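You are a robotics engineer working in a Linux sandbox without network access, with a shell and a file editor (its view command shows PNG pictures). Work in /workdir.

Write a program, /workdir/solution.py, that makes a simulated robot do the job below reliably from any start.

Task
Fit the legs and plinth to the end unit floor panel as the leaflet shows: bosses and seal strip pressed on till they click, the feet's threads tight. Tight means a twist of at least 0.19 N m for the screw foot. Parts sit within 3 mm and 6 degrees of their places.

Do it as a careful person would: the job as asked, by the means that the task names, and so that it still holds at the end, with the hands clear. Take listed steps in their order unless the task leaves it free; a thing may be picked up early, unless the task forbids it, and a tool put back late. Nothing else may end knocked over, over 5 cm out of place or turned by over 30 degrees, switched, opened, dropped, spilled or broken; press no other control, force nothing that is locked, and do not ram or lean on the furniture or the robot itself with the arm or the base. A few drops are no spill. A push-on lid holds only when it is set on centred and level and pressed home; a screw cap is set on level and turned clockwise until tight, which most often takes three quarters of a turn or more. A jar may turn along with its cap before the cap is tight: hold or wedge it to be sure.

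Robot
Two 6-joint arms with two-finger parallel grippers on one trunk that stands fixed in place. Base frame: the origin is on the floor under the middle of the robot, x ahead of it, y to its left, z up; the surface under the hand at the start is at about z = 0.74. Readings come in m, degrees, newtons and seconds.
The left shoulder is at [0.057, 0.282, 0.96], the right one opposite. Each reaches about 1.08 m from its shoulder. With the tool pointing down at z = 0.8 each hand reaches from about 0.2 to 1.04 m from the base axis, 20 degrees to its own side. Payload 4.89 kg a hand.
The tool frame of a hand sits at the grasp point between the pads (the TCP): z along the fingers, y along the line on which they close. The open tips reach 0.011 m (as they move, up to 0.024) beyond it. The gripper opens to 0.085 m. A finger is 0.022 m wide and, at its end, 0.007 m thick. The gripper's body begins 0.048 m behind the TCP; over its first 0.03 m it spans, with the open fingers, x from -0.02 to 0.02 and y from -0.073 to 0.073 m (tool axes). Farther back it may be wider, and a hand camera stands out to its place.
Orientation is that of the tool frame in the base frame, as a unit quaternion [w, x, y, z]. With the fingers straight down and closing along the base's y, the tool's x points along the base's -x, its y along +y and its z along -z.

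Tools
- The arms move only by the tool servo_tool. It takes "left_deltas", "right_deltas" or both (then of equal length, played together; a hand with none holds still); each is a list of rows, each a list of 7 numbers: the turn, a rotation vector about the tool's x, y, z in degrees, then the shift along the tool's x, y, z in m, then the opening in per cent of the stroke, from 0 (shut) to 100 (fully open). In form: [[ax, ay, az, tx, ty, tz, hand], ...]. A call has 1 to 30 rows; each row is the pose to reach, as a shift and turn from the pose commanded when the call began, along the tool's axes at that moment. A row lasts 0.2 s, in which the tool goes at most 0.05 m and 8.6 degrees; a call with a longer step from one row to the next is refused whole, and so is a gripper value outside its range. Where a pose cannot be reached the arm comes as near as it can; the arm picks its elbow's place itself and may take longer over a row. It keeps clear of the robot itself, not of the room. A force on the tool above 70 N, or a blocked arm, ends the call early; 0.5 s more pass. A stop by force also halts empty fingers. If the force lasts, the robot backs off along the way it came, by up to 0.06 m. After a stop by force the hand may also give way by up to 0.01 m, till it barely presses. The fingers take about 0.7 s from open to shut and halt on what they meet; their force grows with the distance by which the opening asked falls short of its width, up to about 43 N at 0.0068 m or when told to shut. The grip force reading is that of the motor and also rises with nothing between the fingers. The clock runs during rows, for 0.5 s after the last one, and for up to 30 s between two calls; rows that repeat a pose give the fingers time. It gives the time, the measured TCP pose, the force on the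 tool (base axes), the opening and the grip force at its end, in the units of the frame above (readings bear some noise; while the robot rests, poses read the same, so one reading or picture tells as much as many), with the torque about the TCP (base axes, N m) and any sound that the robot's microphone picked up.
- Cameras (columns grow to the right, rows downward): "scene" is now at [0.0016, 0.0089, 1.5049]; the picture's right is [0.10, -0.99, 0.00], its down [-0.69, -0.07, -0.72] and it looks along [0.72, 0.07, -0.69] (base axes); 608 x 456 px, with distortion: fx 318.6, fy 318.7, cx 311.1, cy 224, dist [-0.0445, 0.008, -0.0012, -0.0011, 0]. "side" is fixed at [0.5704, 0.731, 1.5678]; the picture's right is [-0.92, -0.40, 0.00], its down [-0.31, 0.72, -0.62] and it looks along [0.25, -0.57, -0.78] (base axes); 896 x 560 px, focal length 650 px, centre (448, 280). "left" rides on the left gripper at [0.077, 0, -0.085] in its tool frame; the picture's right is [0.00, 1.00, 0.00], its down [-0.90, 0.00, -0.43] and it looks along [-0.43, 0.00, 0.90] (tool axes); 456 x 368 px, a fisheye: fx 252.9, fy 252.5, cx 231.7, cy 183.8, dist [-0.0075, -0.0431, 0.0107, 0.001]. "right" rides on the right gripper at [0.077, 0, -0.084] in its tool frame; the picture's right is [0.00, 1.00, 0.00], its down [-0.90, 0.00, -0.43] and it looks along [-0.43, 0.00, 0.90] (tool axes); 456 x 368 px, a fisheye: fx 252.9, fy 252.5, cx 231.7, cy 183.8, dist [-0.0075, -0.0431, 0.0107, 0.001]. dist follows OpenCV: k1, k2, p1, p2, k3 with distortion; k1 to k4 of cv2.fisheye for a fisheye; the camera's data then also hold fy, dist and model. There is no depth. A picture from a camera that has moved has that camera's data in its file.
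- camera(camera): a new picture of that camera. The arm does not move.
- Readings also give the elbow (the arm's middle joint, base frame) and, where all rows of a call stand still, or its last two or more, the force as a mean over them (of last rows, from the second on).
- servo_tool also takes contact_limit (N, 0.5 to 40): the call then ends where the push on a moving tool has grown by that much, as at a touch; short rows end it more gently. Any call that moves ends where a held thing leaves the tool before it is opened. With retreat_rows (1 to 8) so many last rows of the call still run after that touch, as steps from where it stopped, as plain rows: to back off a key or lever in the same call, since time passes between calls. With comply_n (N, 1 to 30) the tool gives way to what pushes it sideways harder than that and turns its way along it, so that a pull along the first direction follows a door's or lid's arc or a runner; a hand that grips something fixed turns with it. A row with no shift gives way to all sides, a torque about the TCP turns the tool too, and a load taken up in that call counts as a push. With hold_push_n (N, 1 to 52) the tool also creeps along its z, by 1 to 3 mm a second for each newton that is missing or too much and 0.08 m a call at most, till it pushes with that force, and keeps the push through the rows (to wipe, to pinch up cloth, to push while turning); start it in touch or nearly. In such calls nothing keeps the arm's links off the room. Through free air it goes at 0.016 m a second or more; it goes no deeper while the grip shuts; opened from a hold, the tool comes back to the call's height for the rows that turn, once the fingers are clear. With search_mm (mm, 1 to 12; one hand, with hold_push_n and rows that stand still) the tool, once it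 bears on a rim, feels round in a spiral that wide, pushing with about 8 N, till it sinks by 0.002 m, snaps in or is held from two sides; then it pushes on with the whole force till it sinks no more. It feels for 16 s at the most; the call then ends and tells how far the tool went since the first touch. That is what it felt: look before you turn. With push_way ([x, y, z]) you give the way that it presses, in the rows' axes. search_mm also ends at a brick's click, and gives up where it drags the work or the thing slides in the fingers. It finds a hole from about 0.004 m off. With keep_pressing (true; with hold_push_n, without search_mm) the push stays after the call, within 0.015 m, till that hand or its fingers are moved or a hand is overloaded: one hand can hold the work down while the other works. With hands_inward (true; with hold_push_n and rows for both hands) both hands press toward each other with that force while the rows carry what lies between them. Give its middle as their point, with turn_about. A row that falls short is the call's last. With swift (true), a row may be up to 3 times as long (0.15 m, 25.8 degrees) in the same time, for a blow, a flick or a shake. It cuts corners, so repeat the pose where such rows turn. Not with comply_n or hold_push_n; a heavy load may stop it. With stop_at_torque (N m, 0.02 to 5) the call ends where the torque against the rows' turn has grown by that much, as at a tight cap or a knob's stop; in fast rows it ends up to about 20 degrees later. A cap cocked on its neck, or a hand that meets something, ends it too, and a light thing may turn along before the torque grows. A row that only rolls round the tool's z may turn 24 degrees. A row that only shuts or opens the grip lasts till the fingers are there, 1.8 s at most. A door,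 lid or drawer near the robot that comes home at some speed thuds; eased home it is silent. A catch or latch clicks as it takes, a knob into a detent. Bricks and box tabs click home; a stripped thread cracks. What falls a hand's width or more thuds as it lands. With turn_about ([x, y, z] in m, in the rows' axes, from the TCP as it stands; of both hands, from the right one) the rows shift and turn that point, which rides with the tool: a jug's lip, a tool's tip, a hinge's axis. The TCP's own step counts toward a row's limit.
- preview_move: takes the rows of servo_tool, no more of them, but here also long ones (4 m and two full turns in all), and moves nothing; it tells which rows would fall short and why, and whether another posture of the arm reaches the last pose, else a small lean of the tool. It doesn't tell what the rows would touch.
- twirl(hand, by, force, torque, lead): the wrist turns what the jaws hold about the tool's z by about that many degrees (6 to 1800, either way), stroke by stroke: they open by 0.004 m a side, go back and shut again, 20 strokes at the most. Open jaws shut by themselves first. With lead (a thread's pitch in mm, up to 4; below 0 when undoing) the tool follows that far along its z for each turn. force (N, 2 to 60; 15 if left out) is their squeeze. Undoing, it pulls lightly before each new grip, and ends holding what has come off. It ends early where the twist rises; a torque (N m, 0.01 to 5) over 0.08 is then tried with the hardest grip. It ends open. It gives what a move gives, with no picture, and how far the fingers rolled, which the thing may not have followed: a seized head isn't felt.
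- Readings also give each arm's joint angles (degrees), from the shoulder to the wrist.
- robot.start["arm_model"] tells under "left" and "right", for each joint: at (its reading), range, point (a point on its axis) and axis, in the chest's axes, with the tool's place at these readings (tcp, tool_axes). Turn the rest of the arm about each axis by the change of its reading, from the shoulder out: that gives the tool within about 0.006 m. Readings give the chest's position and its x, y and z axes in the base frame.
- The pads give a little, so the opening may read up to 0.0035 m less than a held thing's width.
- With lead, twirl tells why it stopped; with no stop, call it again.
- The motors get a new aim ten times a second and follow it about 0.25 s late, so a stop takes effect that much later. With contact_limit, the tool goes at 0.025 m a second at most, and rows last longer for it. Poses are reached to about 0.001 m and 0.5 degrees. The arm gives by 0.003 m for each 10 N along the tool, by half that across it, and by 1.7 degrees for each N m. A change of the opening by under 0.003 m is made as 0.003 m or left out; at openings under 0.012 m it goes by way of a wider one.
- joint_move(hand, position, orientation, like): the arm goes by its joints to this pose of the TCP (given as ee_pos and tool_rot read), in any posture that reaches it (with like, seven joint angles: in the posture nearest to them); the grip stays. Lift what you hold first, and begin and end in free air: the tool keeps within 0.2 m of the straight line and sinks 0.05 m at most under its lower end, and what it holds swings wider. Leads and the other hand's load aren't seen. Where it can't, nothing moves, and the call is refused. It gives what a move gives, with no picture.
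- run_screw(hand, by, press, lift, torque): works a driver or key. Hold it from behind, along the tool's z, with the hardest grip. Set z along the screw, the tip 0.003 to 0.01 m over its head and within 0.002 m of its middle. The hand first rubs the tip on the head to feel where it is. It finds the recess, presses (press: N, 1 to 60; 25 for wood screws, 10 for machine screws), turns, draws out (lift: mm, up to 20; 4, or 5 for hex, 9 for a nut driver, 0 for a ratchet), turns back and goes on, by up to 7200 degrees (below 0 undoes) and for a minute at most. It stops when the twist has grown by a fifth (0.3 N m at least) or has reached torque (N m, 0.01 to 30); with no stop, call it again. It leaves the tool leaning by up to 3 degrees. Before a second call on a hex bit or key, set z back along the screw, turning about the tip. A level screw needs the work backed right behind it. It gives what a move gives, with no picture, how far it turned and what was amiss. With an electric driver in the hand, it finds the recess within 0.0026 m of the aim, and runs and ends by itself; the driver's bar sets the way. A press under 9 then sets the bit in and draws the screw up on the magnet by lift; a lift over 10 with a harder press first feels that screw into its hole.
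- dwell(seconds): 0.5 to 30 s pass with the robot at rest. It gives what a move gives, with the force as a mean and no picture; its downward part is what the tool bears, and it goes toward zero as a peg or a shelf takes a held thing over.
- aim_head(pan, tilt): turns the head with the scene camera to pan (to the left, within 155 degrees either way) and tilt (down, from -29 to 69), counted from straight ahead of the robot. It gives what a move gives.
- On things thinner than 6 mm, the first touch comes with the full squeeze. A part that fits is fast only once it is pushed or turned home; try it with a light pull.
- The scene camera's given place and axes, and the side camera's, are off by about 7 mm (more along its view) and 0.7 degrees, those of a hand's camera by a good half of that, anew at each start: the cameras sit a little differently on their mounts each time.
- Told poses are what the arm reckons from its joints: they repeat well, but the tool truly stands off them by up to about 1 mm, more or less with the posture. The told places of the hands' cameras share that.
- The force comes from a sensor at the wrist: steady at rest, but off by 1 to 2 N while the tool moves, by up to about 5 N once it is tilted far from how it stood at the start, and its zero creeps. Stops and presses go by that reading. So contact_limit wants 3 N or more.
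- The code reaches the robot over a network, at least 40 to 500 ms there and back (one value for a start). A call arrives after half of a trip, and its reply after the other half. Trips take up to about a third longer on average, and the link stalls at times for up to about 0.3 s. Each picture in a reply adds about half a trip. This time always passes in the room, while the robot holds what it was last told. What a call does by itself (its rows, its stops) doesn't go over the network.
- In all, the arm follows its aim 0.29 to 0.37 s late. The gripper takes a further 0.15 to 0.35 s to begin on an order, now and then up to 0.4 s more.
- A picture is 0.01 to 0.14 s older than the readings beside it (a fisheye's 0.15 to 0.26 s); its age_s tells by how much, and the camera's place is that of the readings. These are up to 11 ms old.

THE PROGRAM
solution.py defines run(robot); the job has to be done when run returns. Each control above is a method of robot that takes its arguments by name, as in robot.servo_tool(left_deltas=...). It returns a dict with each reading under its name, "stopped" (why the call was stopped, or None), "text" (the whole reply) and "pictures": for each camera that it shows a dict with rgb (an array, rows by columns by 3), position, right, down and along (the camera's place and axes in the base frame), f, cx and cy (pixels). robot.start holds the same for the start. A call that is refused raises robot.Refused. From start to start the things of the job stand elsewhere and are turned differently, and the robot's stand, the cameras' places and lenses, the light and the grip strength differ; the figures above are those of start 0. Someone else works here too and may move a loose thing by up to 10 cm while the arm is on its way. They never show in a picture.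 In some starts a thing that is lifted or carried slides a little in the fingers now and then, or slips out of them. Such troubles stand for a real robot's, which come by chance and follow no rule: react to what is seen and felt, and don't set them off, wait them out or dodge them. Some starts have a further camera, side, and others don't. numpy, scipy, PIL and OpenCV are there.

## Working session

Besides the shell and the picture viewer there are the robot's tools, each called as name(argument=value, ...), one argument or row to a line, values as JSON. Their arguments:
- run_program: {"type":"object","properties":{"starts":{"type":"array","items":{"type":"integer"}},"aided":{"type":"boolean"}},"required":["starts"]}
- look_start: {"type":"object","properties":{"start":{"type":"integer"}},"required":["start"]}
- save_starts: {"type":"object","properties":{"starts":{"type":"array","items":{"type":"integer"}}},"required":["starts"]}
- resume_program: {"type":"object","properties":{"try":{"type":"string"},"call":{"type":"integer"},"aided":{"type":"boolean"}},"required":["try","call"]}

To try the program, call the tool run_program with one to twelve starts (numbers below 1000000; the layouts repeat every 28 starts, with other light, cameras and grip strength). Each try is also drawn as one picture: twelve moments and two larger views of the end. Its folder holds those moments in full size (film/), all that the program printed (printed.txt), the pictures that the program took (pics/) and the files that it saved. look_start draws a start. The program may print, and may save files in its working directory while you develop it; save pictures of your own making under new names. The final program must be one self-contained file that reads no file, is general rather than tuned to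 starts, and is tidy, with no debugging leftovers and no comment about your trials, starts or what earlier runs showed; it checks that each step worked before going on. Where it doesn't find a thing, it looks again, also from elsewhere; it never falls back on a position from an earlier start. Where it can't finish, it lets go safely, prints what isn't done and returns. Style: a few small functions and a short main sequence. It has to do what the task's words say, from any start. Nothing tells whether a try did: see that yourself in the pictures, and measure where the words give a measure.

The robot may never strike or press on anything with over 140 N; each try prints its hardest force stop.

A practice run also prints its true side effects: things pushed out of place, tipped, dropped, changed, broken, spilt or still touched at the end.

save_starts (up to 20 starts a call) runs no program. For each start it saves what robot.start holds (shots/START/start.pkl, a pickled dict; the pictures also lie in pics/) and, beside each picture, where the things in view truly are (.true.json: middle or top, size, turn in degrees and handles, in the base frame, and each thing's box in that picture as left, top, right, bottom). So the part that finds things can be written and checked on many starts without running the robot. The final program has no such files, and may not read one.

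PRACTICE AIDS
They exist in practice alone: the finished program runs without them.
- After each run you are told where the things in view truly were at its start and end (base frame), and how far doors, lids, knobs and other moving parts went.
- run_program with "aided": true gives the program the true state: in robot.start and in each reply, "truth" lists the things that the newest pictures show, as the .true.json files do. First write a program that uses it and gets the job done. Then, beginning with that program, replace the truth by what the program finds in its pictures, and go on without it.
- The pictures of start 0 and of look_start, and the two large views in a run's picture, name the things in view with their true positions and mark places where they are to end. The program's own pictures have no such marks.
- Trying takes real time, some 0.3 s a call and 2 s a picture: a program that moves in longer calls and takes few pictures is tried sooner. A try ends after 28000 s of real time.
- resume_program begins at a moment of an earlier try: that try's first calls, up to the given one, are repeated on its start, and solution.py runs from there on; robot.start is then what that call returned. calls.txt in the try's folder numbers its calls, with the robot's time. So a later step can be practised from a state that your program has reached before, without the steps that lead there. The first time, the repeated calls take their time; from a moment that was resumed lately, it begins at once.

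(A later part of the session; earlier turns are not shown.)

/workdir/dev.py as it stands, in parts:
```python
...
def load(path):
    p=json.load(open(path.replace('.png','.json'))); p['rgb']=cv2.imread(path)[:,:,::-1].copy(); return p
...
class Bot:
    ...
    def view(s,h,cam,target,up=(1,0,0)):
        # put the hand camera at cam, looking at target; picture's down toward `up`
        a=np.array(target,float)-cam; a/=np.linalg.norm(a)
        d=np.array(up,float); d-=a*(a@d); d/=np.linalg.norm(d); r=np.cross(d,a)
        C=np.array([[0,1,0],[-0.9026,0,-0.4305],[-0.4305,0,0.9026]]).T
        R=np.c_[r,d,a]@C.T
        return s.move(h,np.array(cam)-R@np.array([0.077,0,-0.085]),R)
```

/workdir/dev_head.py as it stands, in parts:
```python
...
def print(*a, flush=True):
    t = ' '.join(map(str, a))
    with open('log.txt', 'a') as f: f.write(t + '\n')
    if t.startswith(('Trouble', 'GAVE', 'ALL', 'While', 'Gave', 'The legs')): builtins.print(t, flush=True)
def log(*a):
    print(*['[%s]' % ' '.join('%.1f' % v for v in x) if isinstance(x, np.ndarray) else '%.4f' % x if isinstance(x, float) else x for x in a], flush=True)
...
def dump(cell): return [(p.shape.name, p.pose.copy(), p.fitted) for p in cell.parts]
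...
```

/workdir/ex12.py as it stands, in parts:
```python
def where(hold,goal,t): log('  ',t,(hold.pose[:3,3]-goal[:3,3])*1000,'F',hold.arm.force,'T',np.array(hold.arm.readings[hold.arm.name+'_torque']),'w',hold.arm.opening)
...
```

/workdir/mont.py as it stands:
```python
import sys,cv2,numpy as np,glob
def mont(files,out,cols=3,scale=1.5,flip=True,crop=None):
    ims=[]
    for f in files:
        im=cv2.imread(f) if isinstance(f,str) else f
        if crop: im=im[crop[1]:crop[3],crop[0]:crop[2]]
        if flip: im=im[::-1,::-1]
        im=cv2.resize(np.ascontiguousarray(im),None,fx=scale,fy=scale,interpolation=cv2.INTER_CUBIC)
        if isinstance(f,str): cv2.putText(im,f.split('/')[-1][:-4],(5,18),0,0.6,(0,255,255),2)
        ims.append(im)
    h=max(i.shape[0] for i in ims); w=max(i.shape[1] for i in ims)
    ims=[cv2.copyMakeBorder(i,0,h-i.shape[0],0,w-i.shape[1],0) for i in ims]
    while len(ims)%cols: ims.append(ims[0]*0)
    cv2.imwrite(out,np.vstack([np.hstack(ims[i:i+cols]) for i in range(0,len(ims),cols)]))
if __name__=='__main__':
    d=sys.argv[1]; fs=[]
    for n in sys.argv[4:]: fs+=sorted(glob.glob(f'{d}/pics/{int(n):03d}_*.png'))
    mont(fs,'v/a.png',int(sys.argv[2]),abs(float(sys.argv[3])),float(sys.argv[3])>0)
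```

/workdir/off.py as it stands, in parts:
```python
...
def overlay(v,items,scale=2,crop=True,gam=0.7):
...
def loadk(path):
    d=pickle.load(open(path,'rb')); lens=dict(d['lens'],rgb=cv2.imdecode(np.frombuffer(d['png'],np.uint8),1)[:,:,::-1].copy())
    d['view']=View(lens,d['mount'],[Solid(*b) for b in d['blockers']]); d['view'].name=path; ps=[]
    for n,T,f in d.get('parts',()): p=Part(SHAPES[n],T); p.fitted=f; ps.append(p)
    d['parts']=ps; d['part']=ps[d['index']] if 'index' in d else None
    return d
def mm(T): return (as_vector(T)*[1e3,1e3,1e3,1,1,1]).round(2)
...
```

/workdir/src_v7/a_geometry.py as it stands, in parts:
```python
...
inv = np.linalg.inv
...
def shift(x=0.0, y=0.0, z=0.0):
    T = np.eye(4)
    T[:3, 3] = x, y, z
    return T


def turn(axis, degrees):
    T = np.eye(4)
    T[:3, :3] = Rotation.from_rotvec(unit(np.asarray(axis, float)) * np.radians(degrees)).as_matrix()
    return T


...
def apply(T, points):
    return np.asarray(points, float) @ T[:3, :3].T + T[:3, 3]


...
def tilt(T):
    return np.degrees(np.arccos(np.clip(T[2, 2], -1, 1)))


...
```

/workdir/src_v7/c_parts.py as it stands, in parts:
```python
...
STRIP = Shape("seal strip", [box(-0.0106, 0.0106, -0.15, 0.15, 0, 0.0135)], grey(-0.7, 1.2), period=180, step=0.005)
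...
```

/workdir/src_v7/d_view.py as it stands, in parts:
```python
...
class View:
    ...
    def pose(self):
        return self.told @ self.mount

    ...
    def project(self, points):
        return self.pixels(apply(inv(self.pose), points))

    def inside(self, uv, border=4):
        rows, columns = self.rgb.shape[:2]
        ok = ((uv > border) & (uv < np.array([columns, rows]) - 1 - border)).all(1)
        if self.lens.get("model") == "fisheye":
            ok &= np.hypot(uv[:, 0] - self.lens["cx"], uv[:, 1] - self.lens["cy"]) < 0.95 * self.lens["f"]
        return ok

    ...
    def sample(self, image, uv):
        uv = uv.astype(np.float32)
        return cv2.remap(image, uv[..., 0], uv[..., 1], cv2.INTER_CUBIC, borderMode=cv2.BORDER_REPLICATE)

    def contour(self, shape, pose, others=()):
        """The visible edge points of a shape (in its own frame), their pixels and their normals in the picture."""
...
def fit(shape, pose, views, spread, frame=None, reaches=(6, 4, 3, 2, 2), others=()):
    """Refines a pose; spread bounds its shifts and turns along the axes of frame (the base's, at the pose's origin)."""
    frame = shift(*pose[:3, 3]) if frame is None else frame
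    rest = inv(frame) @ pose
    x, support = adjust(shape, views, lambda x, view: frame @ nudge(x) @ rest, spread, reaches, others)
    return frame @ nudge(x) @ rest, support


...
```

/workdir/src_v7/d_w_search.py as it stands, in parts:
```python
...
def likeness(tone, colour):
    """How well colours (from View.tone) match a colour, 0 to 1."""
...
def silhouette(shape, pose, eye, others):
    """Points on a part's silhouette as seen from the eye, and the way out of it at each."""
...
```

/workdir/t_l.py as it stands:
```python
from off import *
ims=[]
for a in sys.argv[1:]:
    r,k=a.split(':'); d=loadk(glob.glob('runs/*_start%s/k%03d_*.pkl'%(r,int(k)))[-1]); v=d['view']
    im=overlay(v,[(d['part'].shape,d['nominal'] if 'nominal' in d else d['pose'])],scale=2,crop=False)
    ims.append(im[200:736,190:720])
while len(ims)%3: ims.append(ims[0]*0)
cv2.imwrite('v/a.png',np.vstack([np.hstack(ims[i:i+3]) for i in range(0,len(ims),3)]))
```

View /workdir/v/a.png

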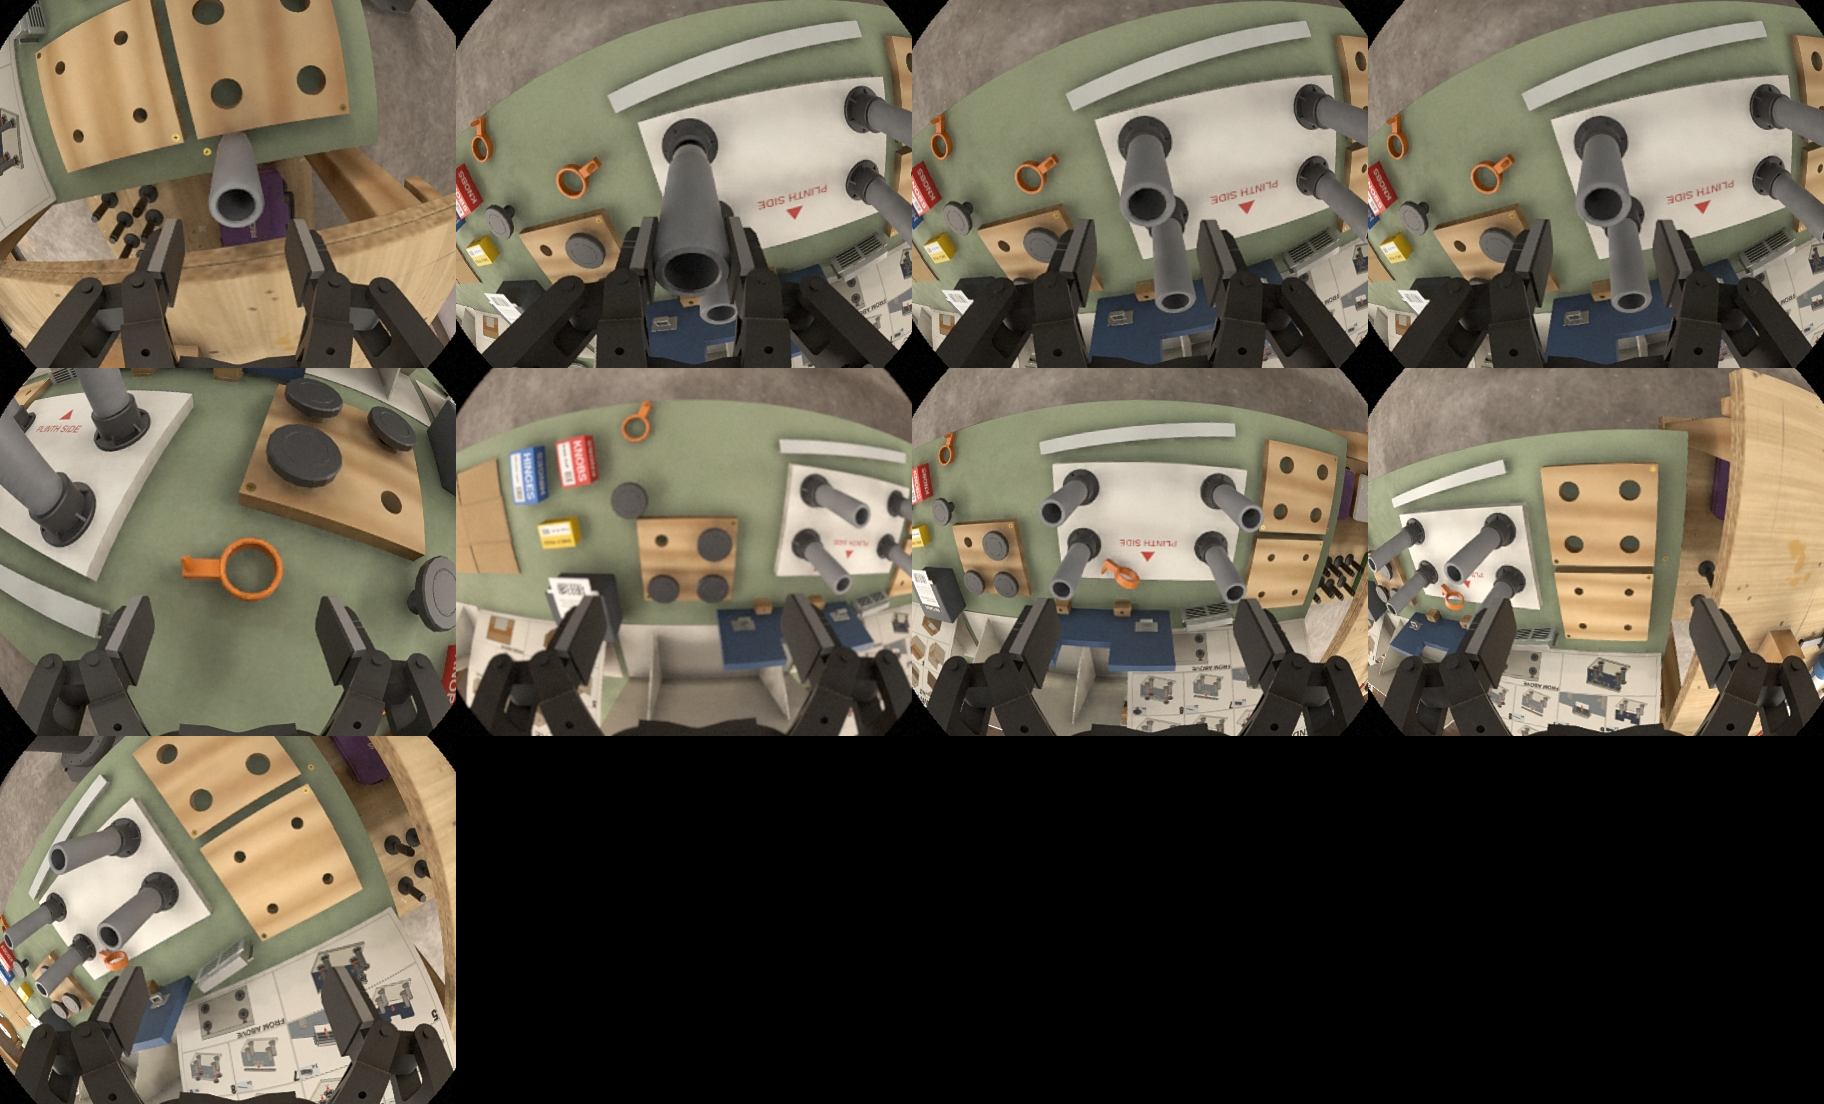

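```bash
cd /workdir && export OMP_NUM_THREADS=1 && cat > heldset.py <<'E'
import re,glob,pickle
import numpy as np
def heldset(pat='runs/0[23][09]_start*'):
    out=[]
    for r in sorted(glob.glob(pat)):
        try: L=open(r+'/log.txt').read().splitlines()
        except: continue
        for l in L:
            m=re.match(r'\s+k(\d+) held ([\d.]+) (\[.*?\])(.*)',l)
            if not m: continue
            t=re.search(r'true \[(.*?)\].*tilt (\d+)/(\d+)',m[4])
            out.append(dict(path='%s/k%03d_held.pkl'%(r,int(m[1])),name='%s:%s'%(r.split('start')[1],m[1]),score=float(m[2]),err=np.array(t[1].split(),float) if t else None,tilts=(int(t[2]),int(t[3])) if t else None))
    return out
if __name__=='__main__':
    import collections
    S=heldset(); by=collections.defaultdict(list)
    for s in S:
        d=pickle.load(open(s['path'],'rb')); s['shape']=d['parts'][d['index']][0]; by[s['shape']].append(s)
    for k,v in by.items():
        print(k,len(v),np.percentile([s['score'] for s in v],[0,5,25,50,95]).round(2))
        for s in v:
            if s['err'] is not None and (np.linalg.norm(s['err'])>3.5 or abs(s['tilts'][0]-s['tilts'][1])>4): print('    ',s['name'],s['score'],s['err'],s['tilts'])
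E
python3 heldset.py
```

```text
leg boss 102 [0.44 0.51 0.66 0.71 0.76]
     102:8 0.44 [ 1.1  0.6 -1.1] (0, 7)
     102:16 0.46 [ 4.5 -1.1 -8.3] (18, 1)
     102:18 0.51 [ 3.8 -0.6 -8.3] (14, 0)
     102:20 0.52 [ 2.4 -0.1 -7.5] (10, 0)
     102:22 0.44 [-0.3 -1.7 -7.9] (14, 23)
     102:24 0.55 [-1.6  0.6 -1.5] (6, 1)
leg tube 98 [0.57 0.66 0.76 0.8  0.84]
     102:36 0.66 [  1.3   0.3 -14.6] (1, 2)
     102:38 0.67 [  1.8  -0.  -14.1] (1, 2)
     102:40 0.62 [  1.7  -0.  -14. ] (0, 2)
     102:42 0.57 [  1.1   0.4 -16.2] (0, 3)
peg ring 67 [0.56 0.66 0.71 0.74 0.82]
     70:36 0.73 [0.2 1.1 3.4] (3, 0)
     84:38 0.66 [ 4.9 -0.   4.7] (18, 5)
plinth board 21 [0.55 0.58 0.61 0.64 0.69]
vent grille 39 [0.5  0.53 0.66 0.69 0.75]
     109:50 0.66 [-0.3  4.1  0. ] (0, 0)
seal strip 46 [0.67 0.76 0.81 0.84 0.9 ]
screw foot 64 [0.61 0.65 0.67 0.7  0.76]
```

```bash
cd /workdir && export OMP_NUM_THREADS=1 && python3 t_l.py 102:8 102:16 102:24 102:36 84:38 109:50; grep -n -A12 "k38 held" runs/030_start84/log.txt | cut -c1-200;  grep -n -B3 -A12 "k50 held" runs/030_start109/log.txt | cut -c1-200
```

```text
108:  k38 held 0.66 [1.7 -0.1 -0.0 0.4 -5.2 -0.4] | true [ 4.9 -0.   4.7] yaw -0 tilt 18/5
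109-  k39 assembly 0.77 [0.0 -0.0 0.2 -0.0 -0.0 0.1] | true [ 1.1 -1.1  0.5] yaw 0 tilt 0/0
110-   aim [0.0 0.0]
111-    touch [0.8 0.0 89.0] [1.2 0.6 -2.5]
112-    touch [-0.9 -0.3 2.7] [0.4 0.7 -2.6]
113-  after k40 0.72 [ 0.   0.1 -0.9 -0.2  0.1  0.4] | true [ 1.3 -0.3  2.7] yaw 0 tilt 0/0 t=482
114-== saved fit peg ring 1 step 12 call 267 t 483.0
115-k41 reach peg ring right cost 9.0 lean 0 score 0.81 moved [-0.7 0.3 0.0 0.0 0.0 0.1] at [661.3 -261.5 740.1] | true [ 1.6 -0.8  0.9] yaw -0 tilt 0/0
116-  width 0.0416 off [0.2 0.6 -0.4] [0.3 0.5 -0.3]
117-  k42 held 0.72 [1.5 0.5 0.0 0.0 0.0 -0.2] | true [-0.3 -1.1  1.1] yaw 1 tilt 0/0
118-  set down at 0.0708 [0.1 0.8 0.4]
119-k43 reach peg ring left cost 5.3 lean 45 score 0.73 moved [0.6 -0.3 0.0 -0.0 -0.0 0.4] at [727.5 131.2 757.6] | true [-0.5 -0.6  1.4] yaw -0 tilt 0/0
120-  width 0.0656 off [-0.4 -0.6 -0.3] [2.4 -2.0 -1.2]
119-== saved fit plinth board step 14 call 295 t 671.8
120-k49 reach vent grille left cost 5.6 lean 31 score 0.79 moved [0.8 -1.2 -0.0 -0.0 0.0 0.1] at [957.9 166.6 740.2] | true [ 0.1  2.4 -0.2] yaw 0 tilt 0/0
121-  width 0.0224 off [0.7 0.1 -0.2] [-0.4 -0.7 1.0]
122:  k50 held 0.66 [-1.9 -0.3 -0.0 0.1 -0.4 -0.2] | true [-0.3  4.1  0. ] yaw 0 tilt 0/0
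123-  k51 held 0.68 [-0.1 0.2 -0.0 0.2 -0.0 -0.4] | true [-0.1  3.4  0. ] yaw -0 tilt 0/0
124-    SLID? 0.71 [2.1 0.0 -2.2 -0.1 0.2 -0.1] | true [ 0.2  0.3 -0.7] yaw -0 tilt 0/0
125-    SLID? 0.71 [2.0 0.0 -2.1 -0.1 0.2 -0.1] | true [ 0.2  0.5 -0.6] yaw -0 tilt 0/0
126-    SLID? 0.71 [1.8 0.0 -2.0 -0.1 0.2 -0.1] | true [ 0.2  0.7 -0.6] yaw -0 tilt 0/0
127-  k52 assembly 0.75 [0.5 -0.7 0.0 -0.1 -0.1 -0.1] | true [ 0.7  1.1 -1. ] yaw 0 tilt 0/0
128-  k[53, 54] board 0.61 [89.9 -0.6 -0.4 -0.1 0.0 -0.3] | true [ 0.2  1.2 -0.7] yaw 1 tilt 0/0
129-   aim [0.0 0.0]
130-    touch [-0.7 0.4 -0.0] [0.4 -1.0 1.0]
131-   home 0 False [0.3 0.1 -0.1] [-0.5 -1.2 6.0]
132-  after k55 0.64 [ 0.3  0.  -0.1 -0.4 -0.1 -0.1] | true [ 0.4  0.4 -0.7] yaw 1 tilt 0/0 t=735
133-== saved fit vent grille step 15 call 321 t 737.1
134-k56 reach seal strip left cost 4.7 lean 19 score 0.97 moved [-0.2 0.4 0.1 -0.0 0.0 -0.0] at [637.3 19.7 740.7] 
```

View /workdir/v/a.png

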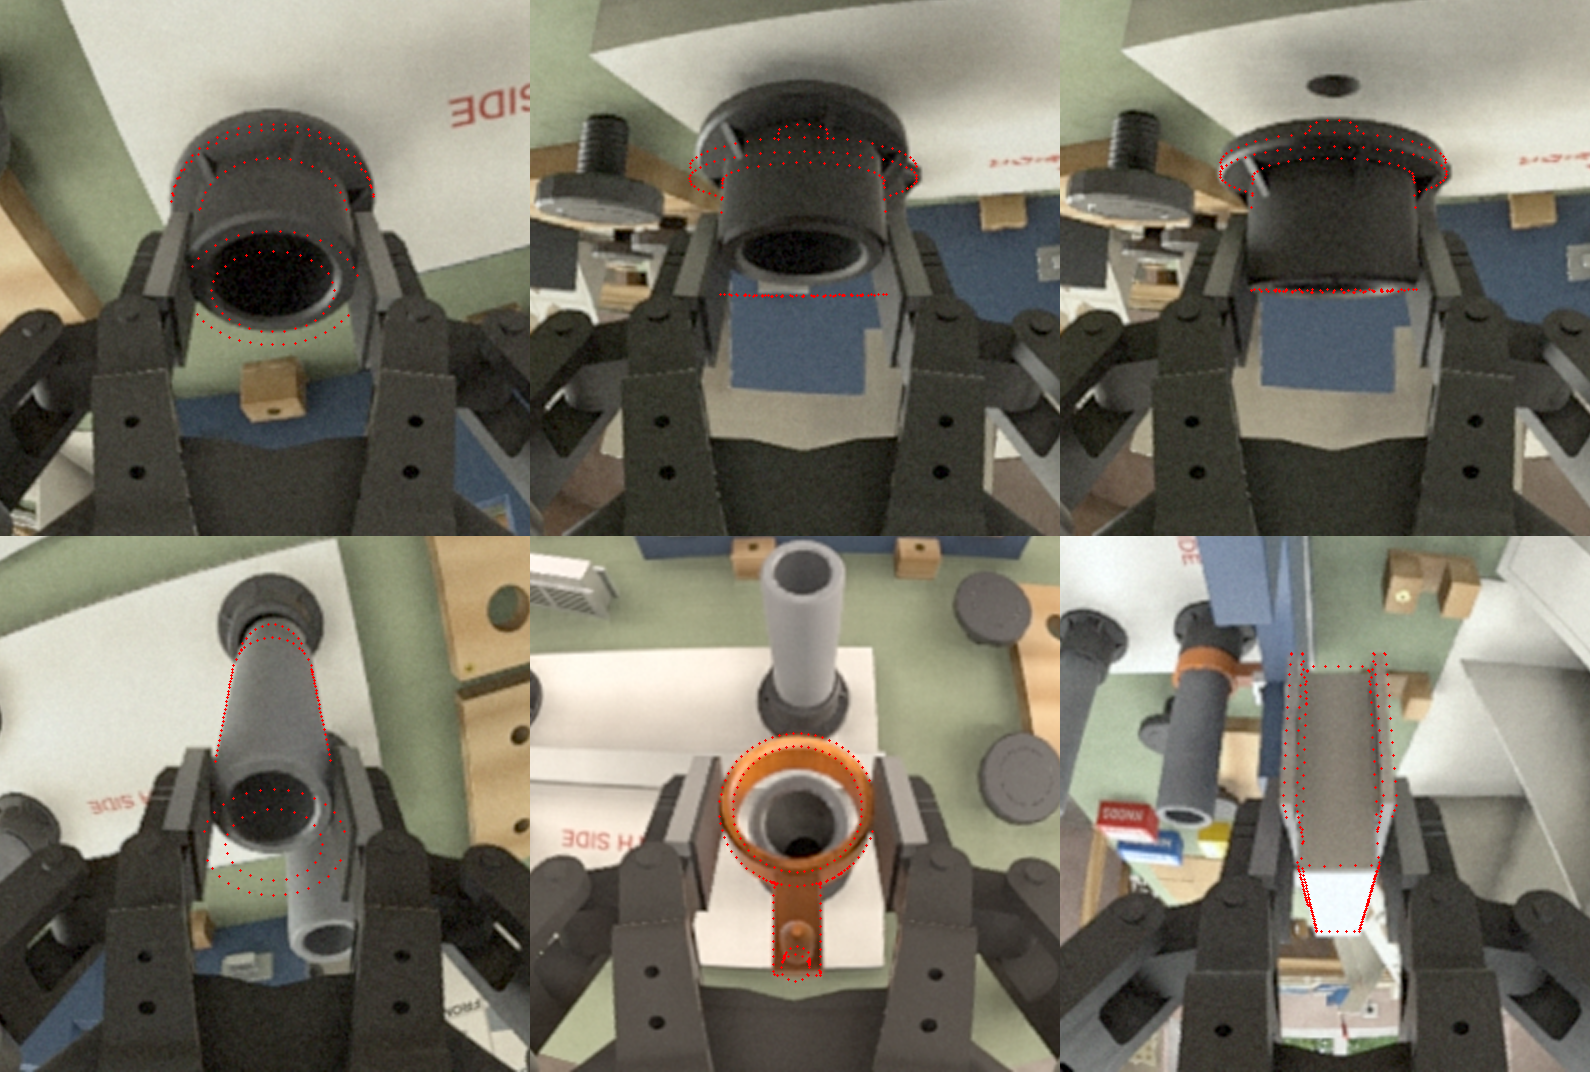

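```bash
cd /workdir && export OMP_NUM_THREADS=1 && cat > t_slide.py <<'E'
from off import *
from heldset import heldset
import time
def contrasts(view, shape, pose, moves, reach):
    points, _, normals = view.contour(shape, pose)
    if len(points)<6: return np.zeros(len(moves))
    moved = apply(pose, points)[None] + moves[:, None]
    uv = view.project(moved.reshape(-1, 3)).reshape(len(moves), -1, 2)
    a, b = (view.sample(view.rgb, uv + side * normals) for side in (reach, -reach))
    step = np.linalg.norm(a - b, axis=2)
    return np.mean(step / (step + 6 + 0.1 * (a + b).mean(2)), axis=1)
def silh(shape,pose,view,d=0.0012):
    im=np.append(cv2.blur(likeness(view.tone, shape.colour), (3, 3)).ravel(), np.nan)
    p,o=silhouette(shape,pose,view.pose[:3,3],view.blockers)
    def at(q):
        uv=view.project(q); ok=view.inside(uv); return np.where(ok,im[np.where(ok,uv[:,1].round()*456+uv[:,0].round(),-1).astype(int)],np.nan)
    w=1/np.linalg.norm(p-view.pose[:3,3],axis=1); a,b=at(p-d*o),at(p+d*o)
    return np.nansum(w*(a-b))/w.sum()
def cands(shape,view,tool,offset,N=14):
    grid=np.array(list(itertools.product(np.arange(-14,14.1,2),[0],np.arange(-8,24.1,2))))/1000
    tips=np.arange(-28,28.1,4) if np.ptp(shape.points)<0.1 else np.arange(-20,20.1,2)
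    S=np.array([contrasts(view,shape,tool@turn(Y,t)@offset,grid@tool[:3,:3].T,3) for t in tips]).reshape(len(tips),15,17)
    pk=np.argwhere(S==ndimage.maximum_filter(S,3)); pk=sorted(pk,key=lambda p:-S[tuple(p)])[:N]
    return [(S[i,j,k],tool@shift(*grid[j*17+k])@turn(Y,tips[i])@offset) for i,j,k in pk]
if __name__=='__main__':
  out=[]
  for s in heldset():
    d=loadk(s['path']); v=d['view']; sh=d['part'].shape; tool=d['tool']; off=inv(tool)@d['nominal']; t0=time.time()
    res=[]
    spread = [0.004, 0.0005, 0.0001, 1, 0.03 if sh is STRIP else 5, 1]
    p0,s0=fit(sh,d['nominal'],[v],spread,tool,(8,6,4,3,2,2))
    fits=[(p0,s0)]+[fit(sh,T,[v],[0.002,0.0005,0.002,1,3,1],tool,(4,3,2,2)) for c,T in cands(sh,v,tool,off)]
    c=(sh.points.min(0)+sh.points.max(0))/2
    true=apply(d['pose'],c)+s['err']/1000 if s['err'] is not None else None
    for p,sc in fits:
        res.append(dict(slide=mm(inv(tool)@p@inv(off)),sc=sc,con=contrasts(v,sh,p,np.zeros((1,3)),1.5)[0],sil=silh(sh,p,v),err=1000*(true-apply(p,c)) if true is not None else None,tilt=tilt(p),pose=p))
    out.append(dict(s,shape=sh.name,res=res,t=time.time()-t0))
  pickle.dump(out,open('slide.pkl','wb')); print(np.mean([o['t'] for o in out]))
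E
time python3 t_slide.py
cat > t_slide2.py <<'E'
import pickle,numpy as np,collections,sys
np.set_printoptions(suppress=True,precision=1,linewidth=200)
out=pickle.load(open('slide.pkl','rb'))
real={'102:8','102:16','102:18','102:20','102:22','102:24','102:36','102:38','102:40','102:42','84:38','109:50','109:51'}
for o in out:
    if o['name'] in real:
        print(o['name'],o['shape'],o['tilts'])
        for r in [o['res'][0]]+sorted(o['res'][1:],key=lambda r:-r['sc']-r['con'])[:3]: print('    %.2f %.2f %.2f'%(r['sc'],r['con'],r['sil']),r['slide'],r['err'],'%.0f'%r['tilt'])
E
python3 t_slide2.py
```

```text
0.6341445729716146
102:8 leg boss (0, 7)
    0.44 0.61 0.60 [ 1.5 -0.2  0.   0.3  7.7 -0. ] [ 1.1  0.6 -1.1] 8
    0.74 0.70 0.81 [ 3.7 -0.1  1.9  0.1 -0.8 -0. ] [-0.2  1.   1.1] 1
    0.53 0.61 0.49 [-1.4 -0.  10.4  0.2  7.7 -0.1] [-3.2  1.8  8.8] 8
    0.51 0.60 0.38 [ 7.8 -0.2 -6.2  0.3 -5.6 -0.1] [ 3.1  0.  -6.6] 5
102:16 leg boss (18, 1)
    0.46 0.39 0.17 [ 0.5 -0.1  0.  -0.2  0.8  0.4] [ 4.5 -1.1 -8.3] 1
    0.66 0.62 0.45 [ 10.1  -0.2   6.4  -0.2 -19.5   0.1] [-0.6  0.6 -0.2] 19
    0.64 0.62 0.41 [  9.6  -0.1   7.3  -0.1 -17.9   0.1] [-1.1  0.8  0.4] 18
    0.62 0.57 0.30 [ 11.9  -0.2   2.   -0.1 -23.7  -0.1] [ 2.6 -0.2 -2.6] 23
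102:18 leg boss (14, 0)
    0.51 0.41 0.13 [-0.2 -0.1  0.   0.1  0.  -0.1] [ 3.8 -0.6 -8.3] 1
    0.60 0.62 0.39 [  8.1  -0.1   6.1   0.1 -14.9  -0.1] [-0.5  0.8 -0.2] 14
    0.60 0.62 0.30 [  7.   -0.1   6.8  -0.  -11.    0.1] [-0.5  0.7  0. ] 11
    0.61 0.58 0.30 [  9.8  -0.1   1.6   0.1 -19.5  -0.2] [ 2.4 -0.  -2.7] 19
102:20 leg boss (10, 0)
    0.52 0.41 0.15 [ 0.3  0.  -0.   0.2 -0.1 -0.3] [ 2.4 -0.1 -7.5] 0
    0.60 0.62 0.15 [ 1.9 -0.  11.6  0.1 -4.7 -0.1] [-6.7  2.7  0.5] 4
    0.59 0.62 0.35 [ 6.7 -0.   6.7 -0.1 -9.8  0.2] [-1.9  1.1  0.4] 9
    0.56 0.60 0.29 [ 10.2  -0.1   2.    0.5 -10.6  -0.5] [ 3.5 -0.2  0. ] 10
102:22 leg boss (14, 23)
    0.44 0.41 0.06 [-0.4 -0.2 -0.   0.5 -2.  -0.5] [-0.3 -1.7 -7.9] 24
    0.57 0.60 0.47 [ 2.1  0.   4.   0.1 -1.6 -0.1] [-0.  -0.9 -3.2] 24
    0.56 0.60 0.45 [ 3.6  0.2  7.4 -0.3 -9.   0.1] [ 0.8 -3.6  0.8] 17
    0.59 0.55 0.68 [  8.3   0.1   3.5  -0.1 -12.2   0.1] [-0.2  0.9 -0.9] 13
102:24 leg boss (6, 1)
    0.55 0.63 0.23 [-0.5  0.2  0.  -0.6  0.6  0.6] [-1.6  0.6 -1.5] 1
    0.60 0.66 0.47 [ 2.2 -0.  -0.5  0.5 -2.9 -0.5] [-0.5  1.1 -0.2] 3
    0.58 0.66 0.54 [ 3.  -0.  -2.   0.2 -2.3 -0.2] [ 1.2  0.4 -0.4] 2
    0.62 0.56 0.14 [-7.2 -0.  15.  -0.4 19.   0.7] [-9.9  3.5  4. ] 19
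102:36 leg tube (1, 2)
    0.66 0.55 0.07 [-1.5 -0.3  0.  -0.6  2.2  0. ] [  1.3   0.3 -14.6] 2
    0.77 0.69 0.08 [-1.1 -0.1 17.  -0.7  1.2  0.1] [0.5 0.1 2.4] 2
    0.63 0.68 0.09 [-4.5  0.  20.3 -0.6  3.8  0.1] [-0.2  0.3  5.6] 4
    0.58 0.63 0.09 [ 4.2  0.2  7.6 -0.4 -1.5  0.1] [ 3.  -0.7 -7. ] 2
102:38 leg tube (1, 2)
    0.67 0.57 0.08 [-0.8 -0.   0.   0.1  2.3 -0. ] [  1.8   0.  -14.1] 2
    0.80 0.70 0.14 [ 2.3 -0.1 13.9 -0.1 -0.8 -0. ] [ 1.1  0.1 -0.2] 1
    0.78 0.70 0.12 [ 0.2  0.  17.2  0.   0.  -0. ] [-0.3  0.5  3.1] 1
    0.79 0.68 0.14 [ 0.9  0.  16.   0.1  0.8 -0. ] [1.3 0.  2. ] 1
102:40 leg tube (0, 2)
    0.62 0.57 0.09 [-0.4  0.1  0.   0.1  3.2 -0. ] [  1.7   0.  -14. ] 3
    0.73 0.69 0.14 [ 0.5  0.1 17.2  0.   1.4 -0. ] [-0.6  0.7  3.2] 1
    0.72 0.63 0.10 [ 0.6 -0.1  9.7 -0.   1.8  0. ] [ 0.6  0.4 -4.3] 1
    0.65 0.61 0.11 [ 2.9  0.1  4.8  0.1  1.1 -0. ] [ 2.4 -0.2 -9. ] 1
102:42 leg tube (0, 3)
    0.57 0.55 0.28 [-1.3 -0.1  0.   0.3  3.  -0. ] [  1.1   0.4 -16.2] 3
    0.82 0.70 0.53 [ 3.2 -0.  16.9  0.3  0.6 -0.1] [0.9 0.5 1.1] 1
    0.70 0.70 0.54 [-1.2  0.  21.7  0.2  2.5 -0.1] [-1.9  1.9  5.3] 3
    0.70 0.59 0.44 [ 7.3 -0.3 18.5  0.1 -2.9 -0.1] [1.1 0.4 3. ] 3
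109:50 vent grille (0, 0)
    0.66 0.60 0.17 [-1.9 -0.3 -0.   0.1 -0.4 -0.2] [-0.3  4.1  0. ] 0
    0.73 0.61 0.23 [ 0.1 -0.3 -2.   0.3 -0.2 -0.3] [ 0.1  1.3 -0.6] 0
    0.68 0.62 -0.20 [-0.7 -0.3  3.6 -0.1 15.3 -0.5] [ 0.2 -2.1 11.7] 16
    0.65 0.61 0.15 [-5.1 -0.3 -6.6  0.1  5.3 -0.4] [-0.1  1.4 -4.2] 5
109:51 vent grille (0, 0)
    0.68 0.63 0.19 [-0.1  0.2 -0.   0.2 -0.  -0.3] [-0.1  3.4  0. ] 1
    0.79 0.66 0.22 [ 2.4  0.  -2.5 -0.1  0.2 -0.1] [ 0.3 -0.1 -0.7] 0
    0.76 0.66 0.21 [ 3.2  0.  -3.2 -0.1  0.3 -0.1] [ 0.4 -1.2 -0.9] 0
    0.71 0.65 -0.26 [-0.2  0.1  4.3  0.1 15.7 -0. ] [ 0.5 -1.1 12.2] 16
84:38 peg ring (18, 5)
    0.66 0.66 0.72 [ 1.7 -0.1 -0.   0.3 -5.2 -0.4] [4.9 0.  4.7] 5
    0.74 0.72 0.73 [  5.5  -0.    3.4   0.6 -17.5  -0.2] [2.  0.1 3. ] 17
    0.69 0.71 0.67 [  6.9   0.1   2.4   0.3 -18.8  -0.1] [2.  0.3 1.1] 19
    0.66 0.72 0.82 [ 1.6  0.   4.   0.2 -9.8 -0.1] [2.9 0.1 7. ] 10
real	4m48.432s
user	4m47.424s
sys	0m2.823s
```

```bash
cd /workdir && cat > t_slide3.py <<'E'
import pickle,numpy as np,collections,sys,itertools
np.set_printoptions(suppress=True,precision=1,linewidth=200)
out=pickle.load(open('slide.pkl','rb'))
real={'102:8','102:16','102:18','102:20','102:22','102:24','102:36','102:38','102:40','102:42','84:38','109:50','109:51'}
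def bad(o,r):
    if r['err'] is None: return np.linalg.norm(r['slide'][:3])>3.5 or abs(r['slide'][4])>2
    return np.linalg.norm(r['err'])>4 or abs(r['tilt']-o['tilts'][0])>5.5
for b,c in ((0,0),(1,0),(2,0),(1,.2),(1,.4),(2,.3),(0,.4),(1,0.6)):
    M=collections.defaultdict(list); R=[]
    for o in out:
        f=lambda r:(r['sc']+b*r['con']+c*r['sil'])/(1+b)
        g=[f(r) for r in o['res'] if not bad(o,r)]; w=[f(r) for r in o['res'] if bad(o,r)]
        m=(max(g) if g else -1)-(max(w) if w else 0)
        (R if o['name'] in real else M[o['shape']]).append(m)
    print(b,c,'real',(100*np.array(R)).round(0))
    print('    ',' | '.join('%s %s'%(k[-5:],(100*np.percentile(v,[0,5,50])).round(0)) for k,v in M.items()))
b,c=1,.3
for o in out:
    f=lambda r:(r['sc']+b*r['con']+c*r['sil'])/(1+b)
    r=max(o['res'],key=f)
    if bad(o,r): print(o['name'],o['shape'],'%.2f %.2f %.2f'%(r['sc'],r['con'],r['sil']),r['slide'],r['err'],'nominal %.2f %.2f %.2f'%(o['res'][0]['sc'],o['res'][0]['con'],o['res'][0]['sil']),o['res'][0]['err'])
E
python3 t_slide3.py
```

```text
0 0 real [17.  8.  3. -1.  2. -2. 11. 10.  1. 11.  5.  7.  9.]
      boss [-1.  1. 10.] |  tube [ 3.  7. 17.] |  ring [-4.  0.  8.] | board [-14. -13.  18.] | rille [-17.  -3.  12.] | strip [-8. -5. -0.] |  foot [ 1.  8. 15.]
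1 0 real [15.  6.  6. -0. -1.  4.  8.  9.  4.  6.  2.  4.  4.]
      boss [ 0.  4. 10.] |  tube [-0.  5. 11.] |  ring [-2.  0.  5.] | board [-9. -8. 19.] | rille [-13.  -3.   8.] | strip [-6. -3. -0.] |  foot [1. 3. 9.]
2 0 real [13.  5.  6.  0. -0.  6.  6.  7.  5.  4.  1.  3.  3.]
      boss [1. 4. 9.] |  tube [-1.  4.  9.] |  ring [-2. -0.  4.] | board [-8. -6. 19.] | rille [-11.  -3.   6.] | strip [-6. -3. -0.] |  foot [-0.  1.  7.]
1 0.2 real [18.  5.  8.  2.  1.  7.  8.  9.  4.  6.  5.  9.  3.]
      boss [ 3.  4. 10.] |  tube [ 0.  5. 12.] |  ring [-1.  1.  6.] | board [-8. -6. 20.] | rille [-10.  -3.   9.] | strip [-6. -3. -0.] |  foot [ 1.  4. 10.]
1 0.4 real [22.  5. 10.  4.  3. 10.  8.  9.  4.  6.  5. 11.  3.]
      boss [2. 4. 9.] |  tube [ 1.  5. 13.] |  ring [-1.  2.  8.] | board [-8. -2. 22.] | rille [-7. -3. 10.] | strip [-6. -4. -0.] |  foot [ 1.  5. 10.]
2 0.3 real [16.  5.  8.  2. -0.  9.  6.  7.  5.  4.  4.  8.  2.]
      boss [3. 5. 9.] |  tube [-1.  4. 10.] |  ring [-1.  1.  5.] | board [-6. -4. 20.] | rille [-8. -4.  7.] | strip [-6. -3. -0.] |  foot [-0.  2.  7.]
0 0.4 real [34.  7. 14.  7. 10. 11. 11. 12.  3. 11.  9. 19.  5.]
      boss [-4.  0. 10.] |  tube [ 4.  8. 19.] |  ring [-1.  4. 14.] | board [-15.   1.  25.] | rille [-7. -2. 15.] | strip [-8. -5. -0.] |  foot [ 2.  9. 17.]
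1 0.6 real [25.  5. 12.  6.  5. 12.  7.  9.  5.  5.  6. 10.  2.]
      boss [ 2.  3. 10.] |  tube [ 1.  5. 13.] |  ring [-0.  3.  9.] | board [-8.  1. 24.] | rille [-7. -3. 11.] | strip [-6. -4. -0.] |  foot [ 1.  5. 10.]
57:55 seal strip 0.83 0.71 0.28 [11.  -0.1 -4.5  0.   0.3 -0.1] None nominal 0.82 0.70 0.29 None
59:53 seal strip 0.89 0.74 0.35 [11.8 -0.7 -2.9  0.7  0.3 -0.3] None nominal 0.87 0.72 0.31 None
59:54 seal strip 0.85 0.71 0.17 [ 6.1  0.1 -2.8 -0.1  0.1 -0. ] None nominal 0.83 0.69 0.14 None
59:58 seal strip 0.88 0.76 0.24 [13.8  0.1 -2.9 -0.   0.1  0. ] None nominal 0.84 0.71 0.27 None
59:59 seal strip 0.87 0.73 0.15 [ 8.5 -0.1 -2.1  0.1  0.2 -0.1] None nominal 0.84 0.70 0.13 None
60:48 vent grille 0.55 0.56 0.27 [-6.3  0.5 -9.8 -0.   7.1  0.1] [-0.8 -0.  -5.7] nominal 0.53 0.48 0.22 [-1.2  2.8  0.5]
60:55 seal strip 0.84 0.73 0.25 [ 9.9  0.1 -0.6 -0.1  0.8 -0. ] None nominal 0.80 0.72 0.25 None
61:51 seal strip 0.93 0.75 0.25 [ 3.9  0.2 -3.3 -0.3 -0.  -0.1] None nominal 0.88 0.73 0.24 None
62:55 seal strip 0.83 0.70 0.30 [-3.9 -0.3 -1.4  0.3  0.6  0. ] None nominal 0.80 0.69 0.31 None
65:34 peg ring 0.71 0.69 0.81 [ 0.4  0.4  1.5 -0.5 -6.3  0.1] [-0.7  0.2  2.7] nominal 0.69 0.67 0.87 [-0.6  0.9  1.9]
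65:48 vent grille 0.73 0.63 0.40 [ 5.7  0.5  3.  -0.4  1.1 -0.2] [0.9 6.7 1.4] nominal 0.73 0.59 0.37 [ 0.  -0.9  2.7]
65:53 seal strip 0.92 0.68 0.23 [-6.9  0.1  3.9 -0.2  0.4  0. ] None nominal 0.92 0.69 0.23 None
67:55 seal strip 0.89 0.72 0.18 [-6.2  0.4  3.5 -0.5  0.7  0. ] None nominal 0.83 0.69 0.19 None
69:56 seal strip 0.82 0.75 0.35 [ 4.2 -0.2 -2.4  0.2 -0.6 -0. ] None nominal 0.82 0.75 0.34 None
69:57 seal strip 0.88 0.74 0.38 [-3.9  0.2  0.2 -0.2  0.3  0. ] None nominal 0.86 0.73 0.34 None
70:49 vent grille 0.67 0.61 -0.01 [-2.4  0.2  6.9 -0.8 20.4 -0.8] [-1.4 -3.6 15.6] nominal 0.50 0.53 0.26 [-1.4  2.5 -0.1]
70:59 seal strip 0.93 0.75 0.31 [ 4.  -0.2 -1.6  0.1  0.2 -0. ] None nominal 0.89 0.75 0.31 None
70:60 seal strip 0.95 0.76 0.30 [ 3.9 -0.2 -1.9  0.2  0.3 -0.1] None nominal 0.90 0.74 0.28 None
101:61 seal strip 0.91 0.75 0.23 [-5.8  0.3  1.9 -0.4  0.4  0. ] None nominal 0.89 0.74 0.22 None
101:64 seal strip 0.91 0.74 0.30 [-6.2 -0.1  2.4  0.1  0.8  0. ] None nominal 0.85 0.73 0.29 None
104:55 seal strip 0.86 0.71 0.23 [-5.3  0.8  1.9 -0.8  0.6  0.9] None nominal 0.81 0.70 0.19 None
105:48 plinth board 0.69 0.65 0.26 [ 8.9  0.1 -6.7  0.3 -1.4  0.3] [ -0.9   0.1 -10.6] nominal 0.55 0.63 0.24 [-0.2  0.9  1.2]
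105:57 seal strip 0.79 0.73 0.33 [-4.   0.4  1.8 -0.4 -0.1  0.2] None nominal 0.77 0.72 0.31 None
109:57 seal strip 0.89 0.69 0.26 [-3.6 -0.5  0.9  0.6  0.4  0. ] None nominal 0.87 0.68 0.24 None
109:58 seal strip 0.86 0.69 0.22 [-6.5  0.2  2.7 -0.2  0.5 -0.1] None nominal 0.84 0.69 0.20 None
109:67 seal strip 0.82 0.68 0.24 [11.2 -0.  -3.8  0.1  0.8  0.1] None nominal 0.79 0.69 0.25 None
110:51 vent grille 0.71 0.63 0.19 [ 1.4  0.3  5.6 -0.6 -4.3 -0.2] [1.4 3.7 3.2] nominal 0.65 0.63 0.32 [ 1.   0.7 -0.8]
84:18 seal strip 0.75 0.58 0.07 [12.5  0.2  1.  -0.2 -0.2 -0. ] None nominal 0.67 0.53 0.08 None
84:36 peg ring 0.77 0.72 0.69 [-3.5  0.2  0.1 -0.5  7.1 -0.7] [ 1.7 -0.4  4.8] nominal 0.71 0.71 0.75 [ 1.2 -0.3  1.9]
84:59 seal strip 0.80 0.67 0.31 [13.8  0.2 -0.5 -0.2  0.4  0. ] None nominal 0.79 0.66 0.31 None
91:44 plinth board 0.86 0.62 0.05 [-10.6  -0.1   3.    0.2 -17.5   0.2] [-23.7   0.5   2.5] nominal 0.73 0.57 0.40 [-0.5  0.   0.7]
91:55 seal strip 0.89 0.78 0.43 [14.2  0.3 -3.  -0.3 -0.4 -0.1] None nominal 0.87 0.75 0.43 None
91:56 seal strip 0.85 0.78 0.22 [ 9.7 -0.  -2.4 -0.  -0.3  0.1] None nominal 0.83 0.74 0.22 None
```

```bash
cd /workdir && export OMP_NUM_THREADS=1 && cat > t_slide4.py <<'E'
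from off import *
out={o['name']:o for o in pickle.load(open('slide.pkl','rb'))}
ims=[]
for a in sys.argv[1:]:
    o=out[a]; d=loadk(o['path']); v=d['view']
    f=lambda r:(r['sc']+r['con']+.4*r['sil'])/2
    for r in (o['res'][0],max(o['res'][1:],key=f)):
        im=overlay(v,[(d['part'].shape,r['pose'])],scale=2,crop=False)
        ims.append(cv2.resize(im,None,fx=.55,fy=.55,interpolation=cv2.INTER_AREA))
while len(ims)%4: ims.append(ims[0]*0)
cv2.imwrite('v/a.png',np.vstack([np.hstack(ims[i:i+4]) for i in range(0,len(ims),4)]))
E
python3 t_slide4.py 105:48 91:44 70:49 60:48 91:55 84:18
```

```text
(no output)
```

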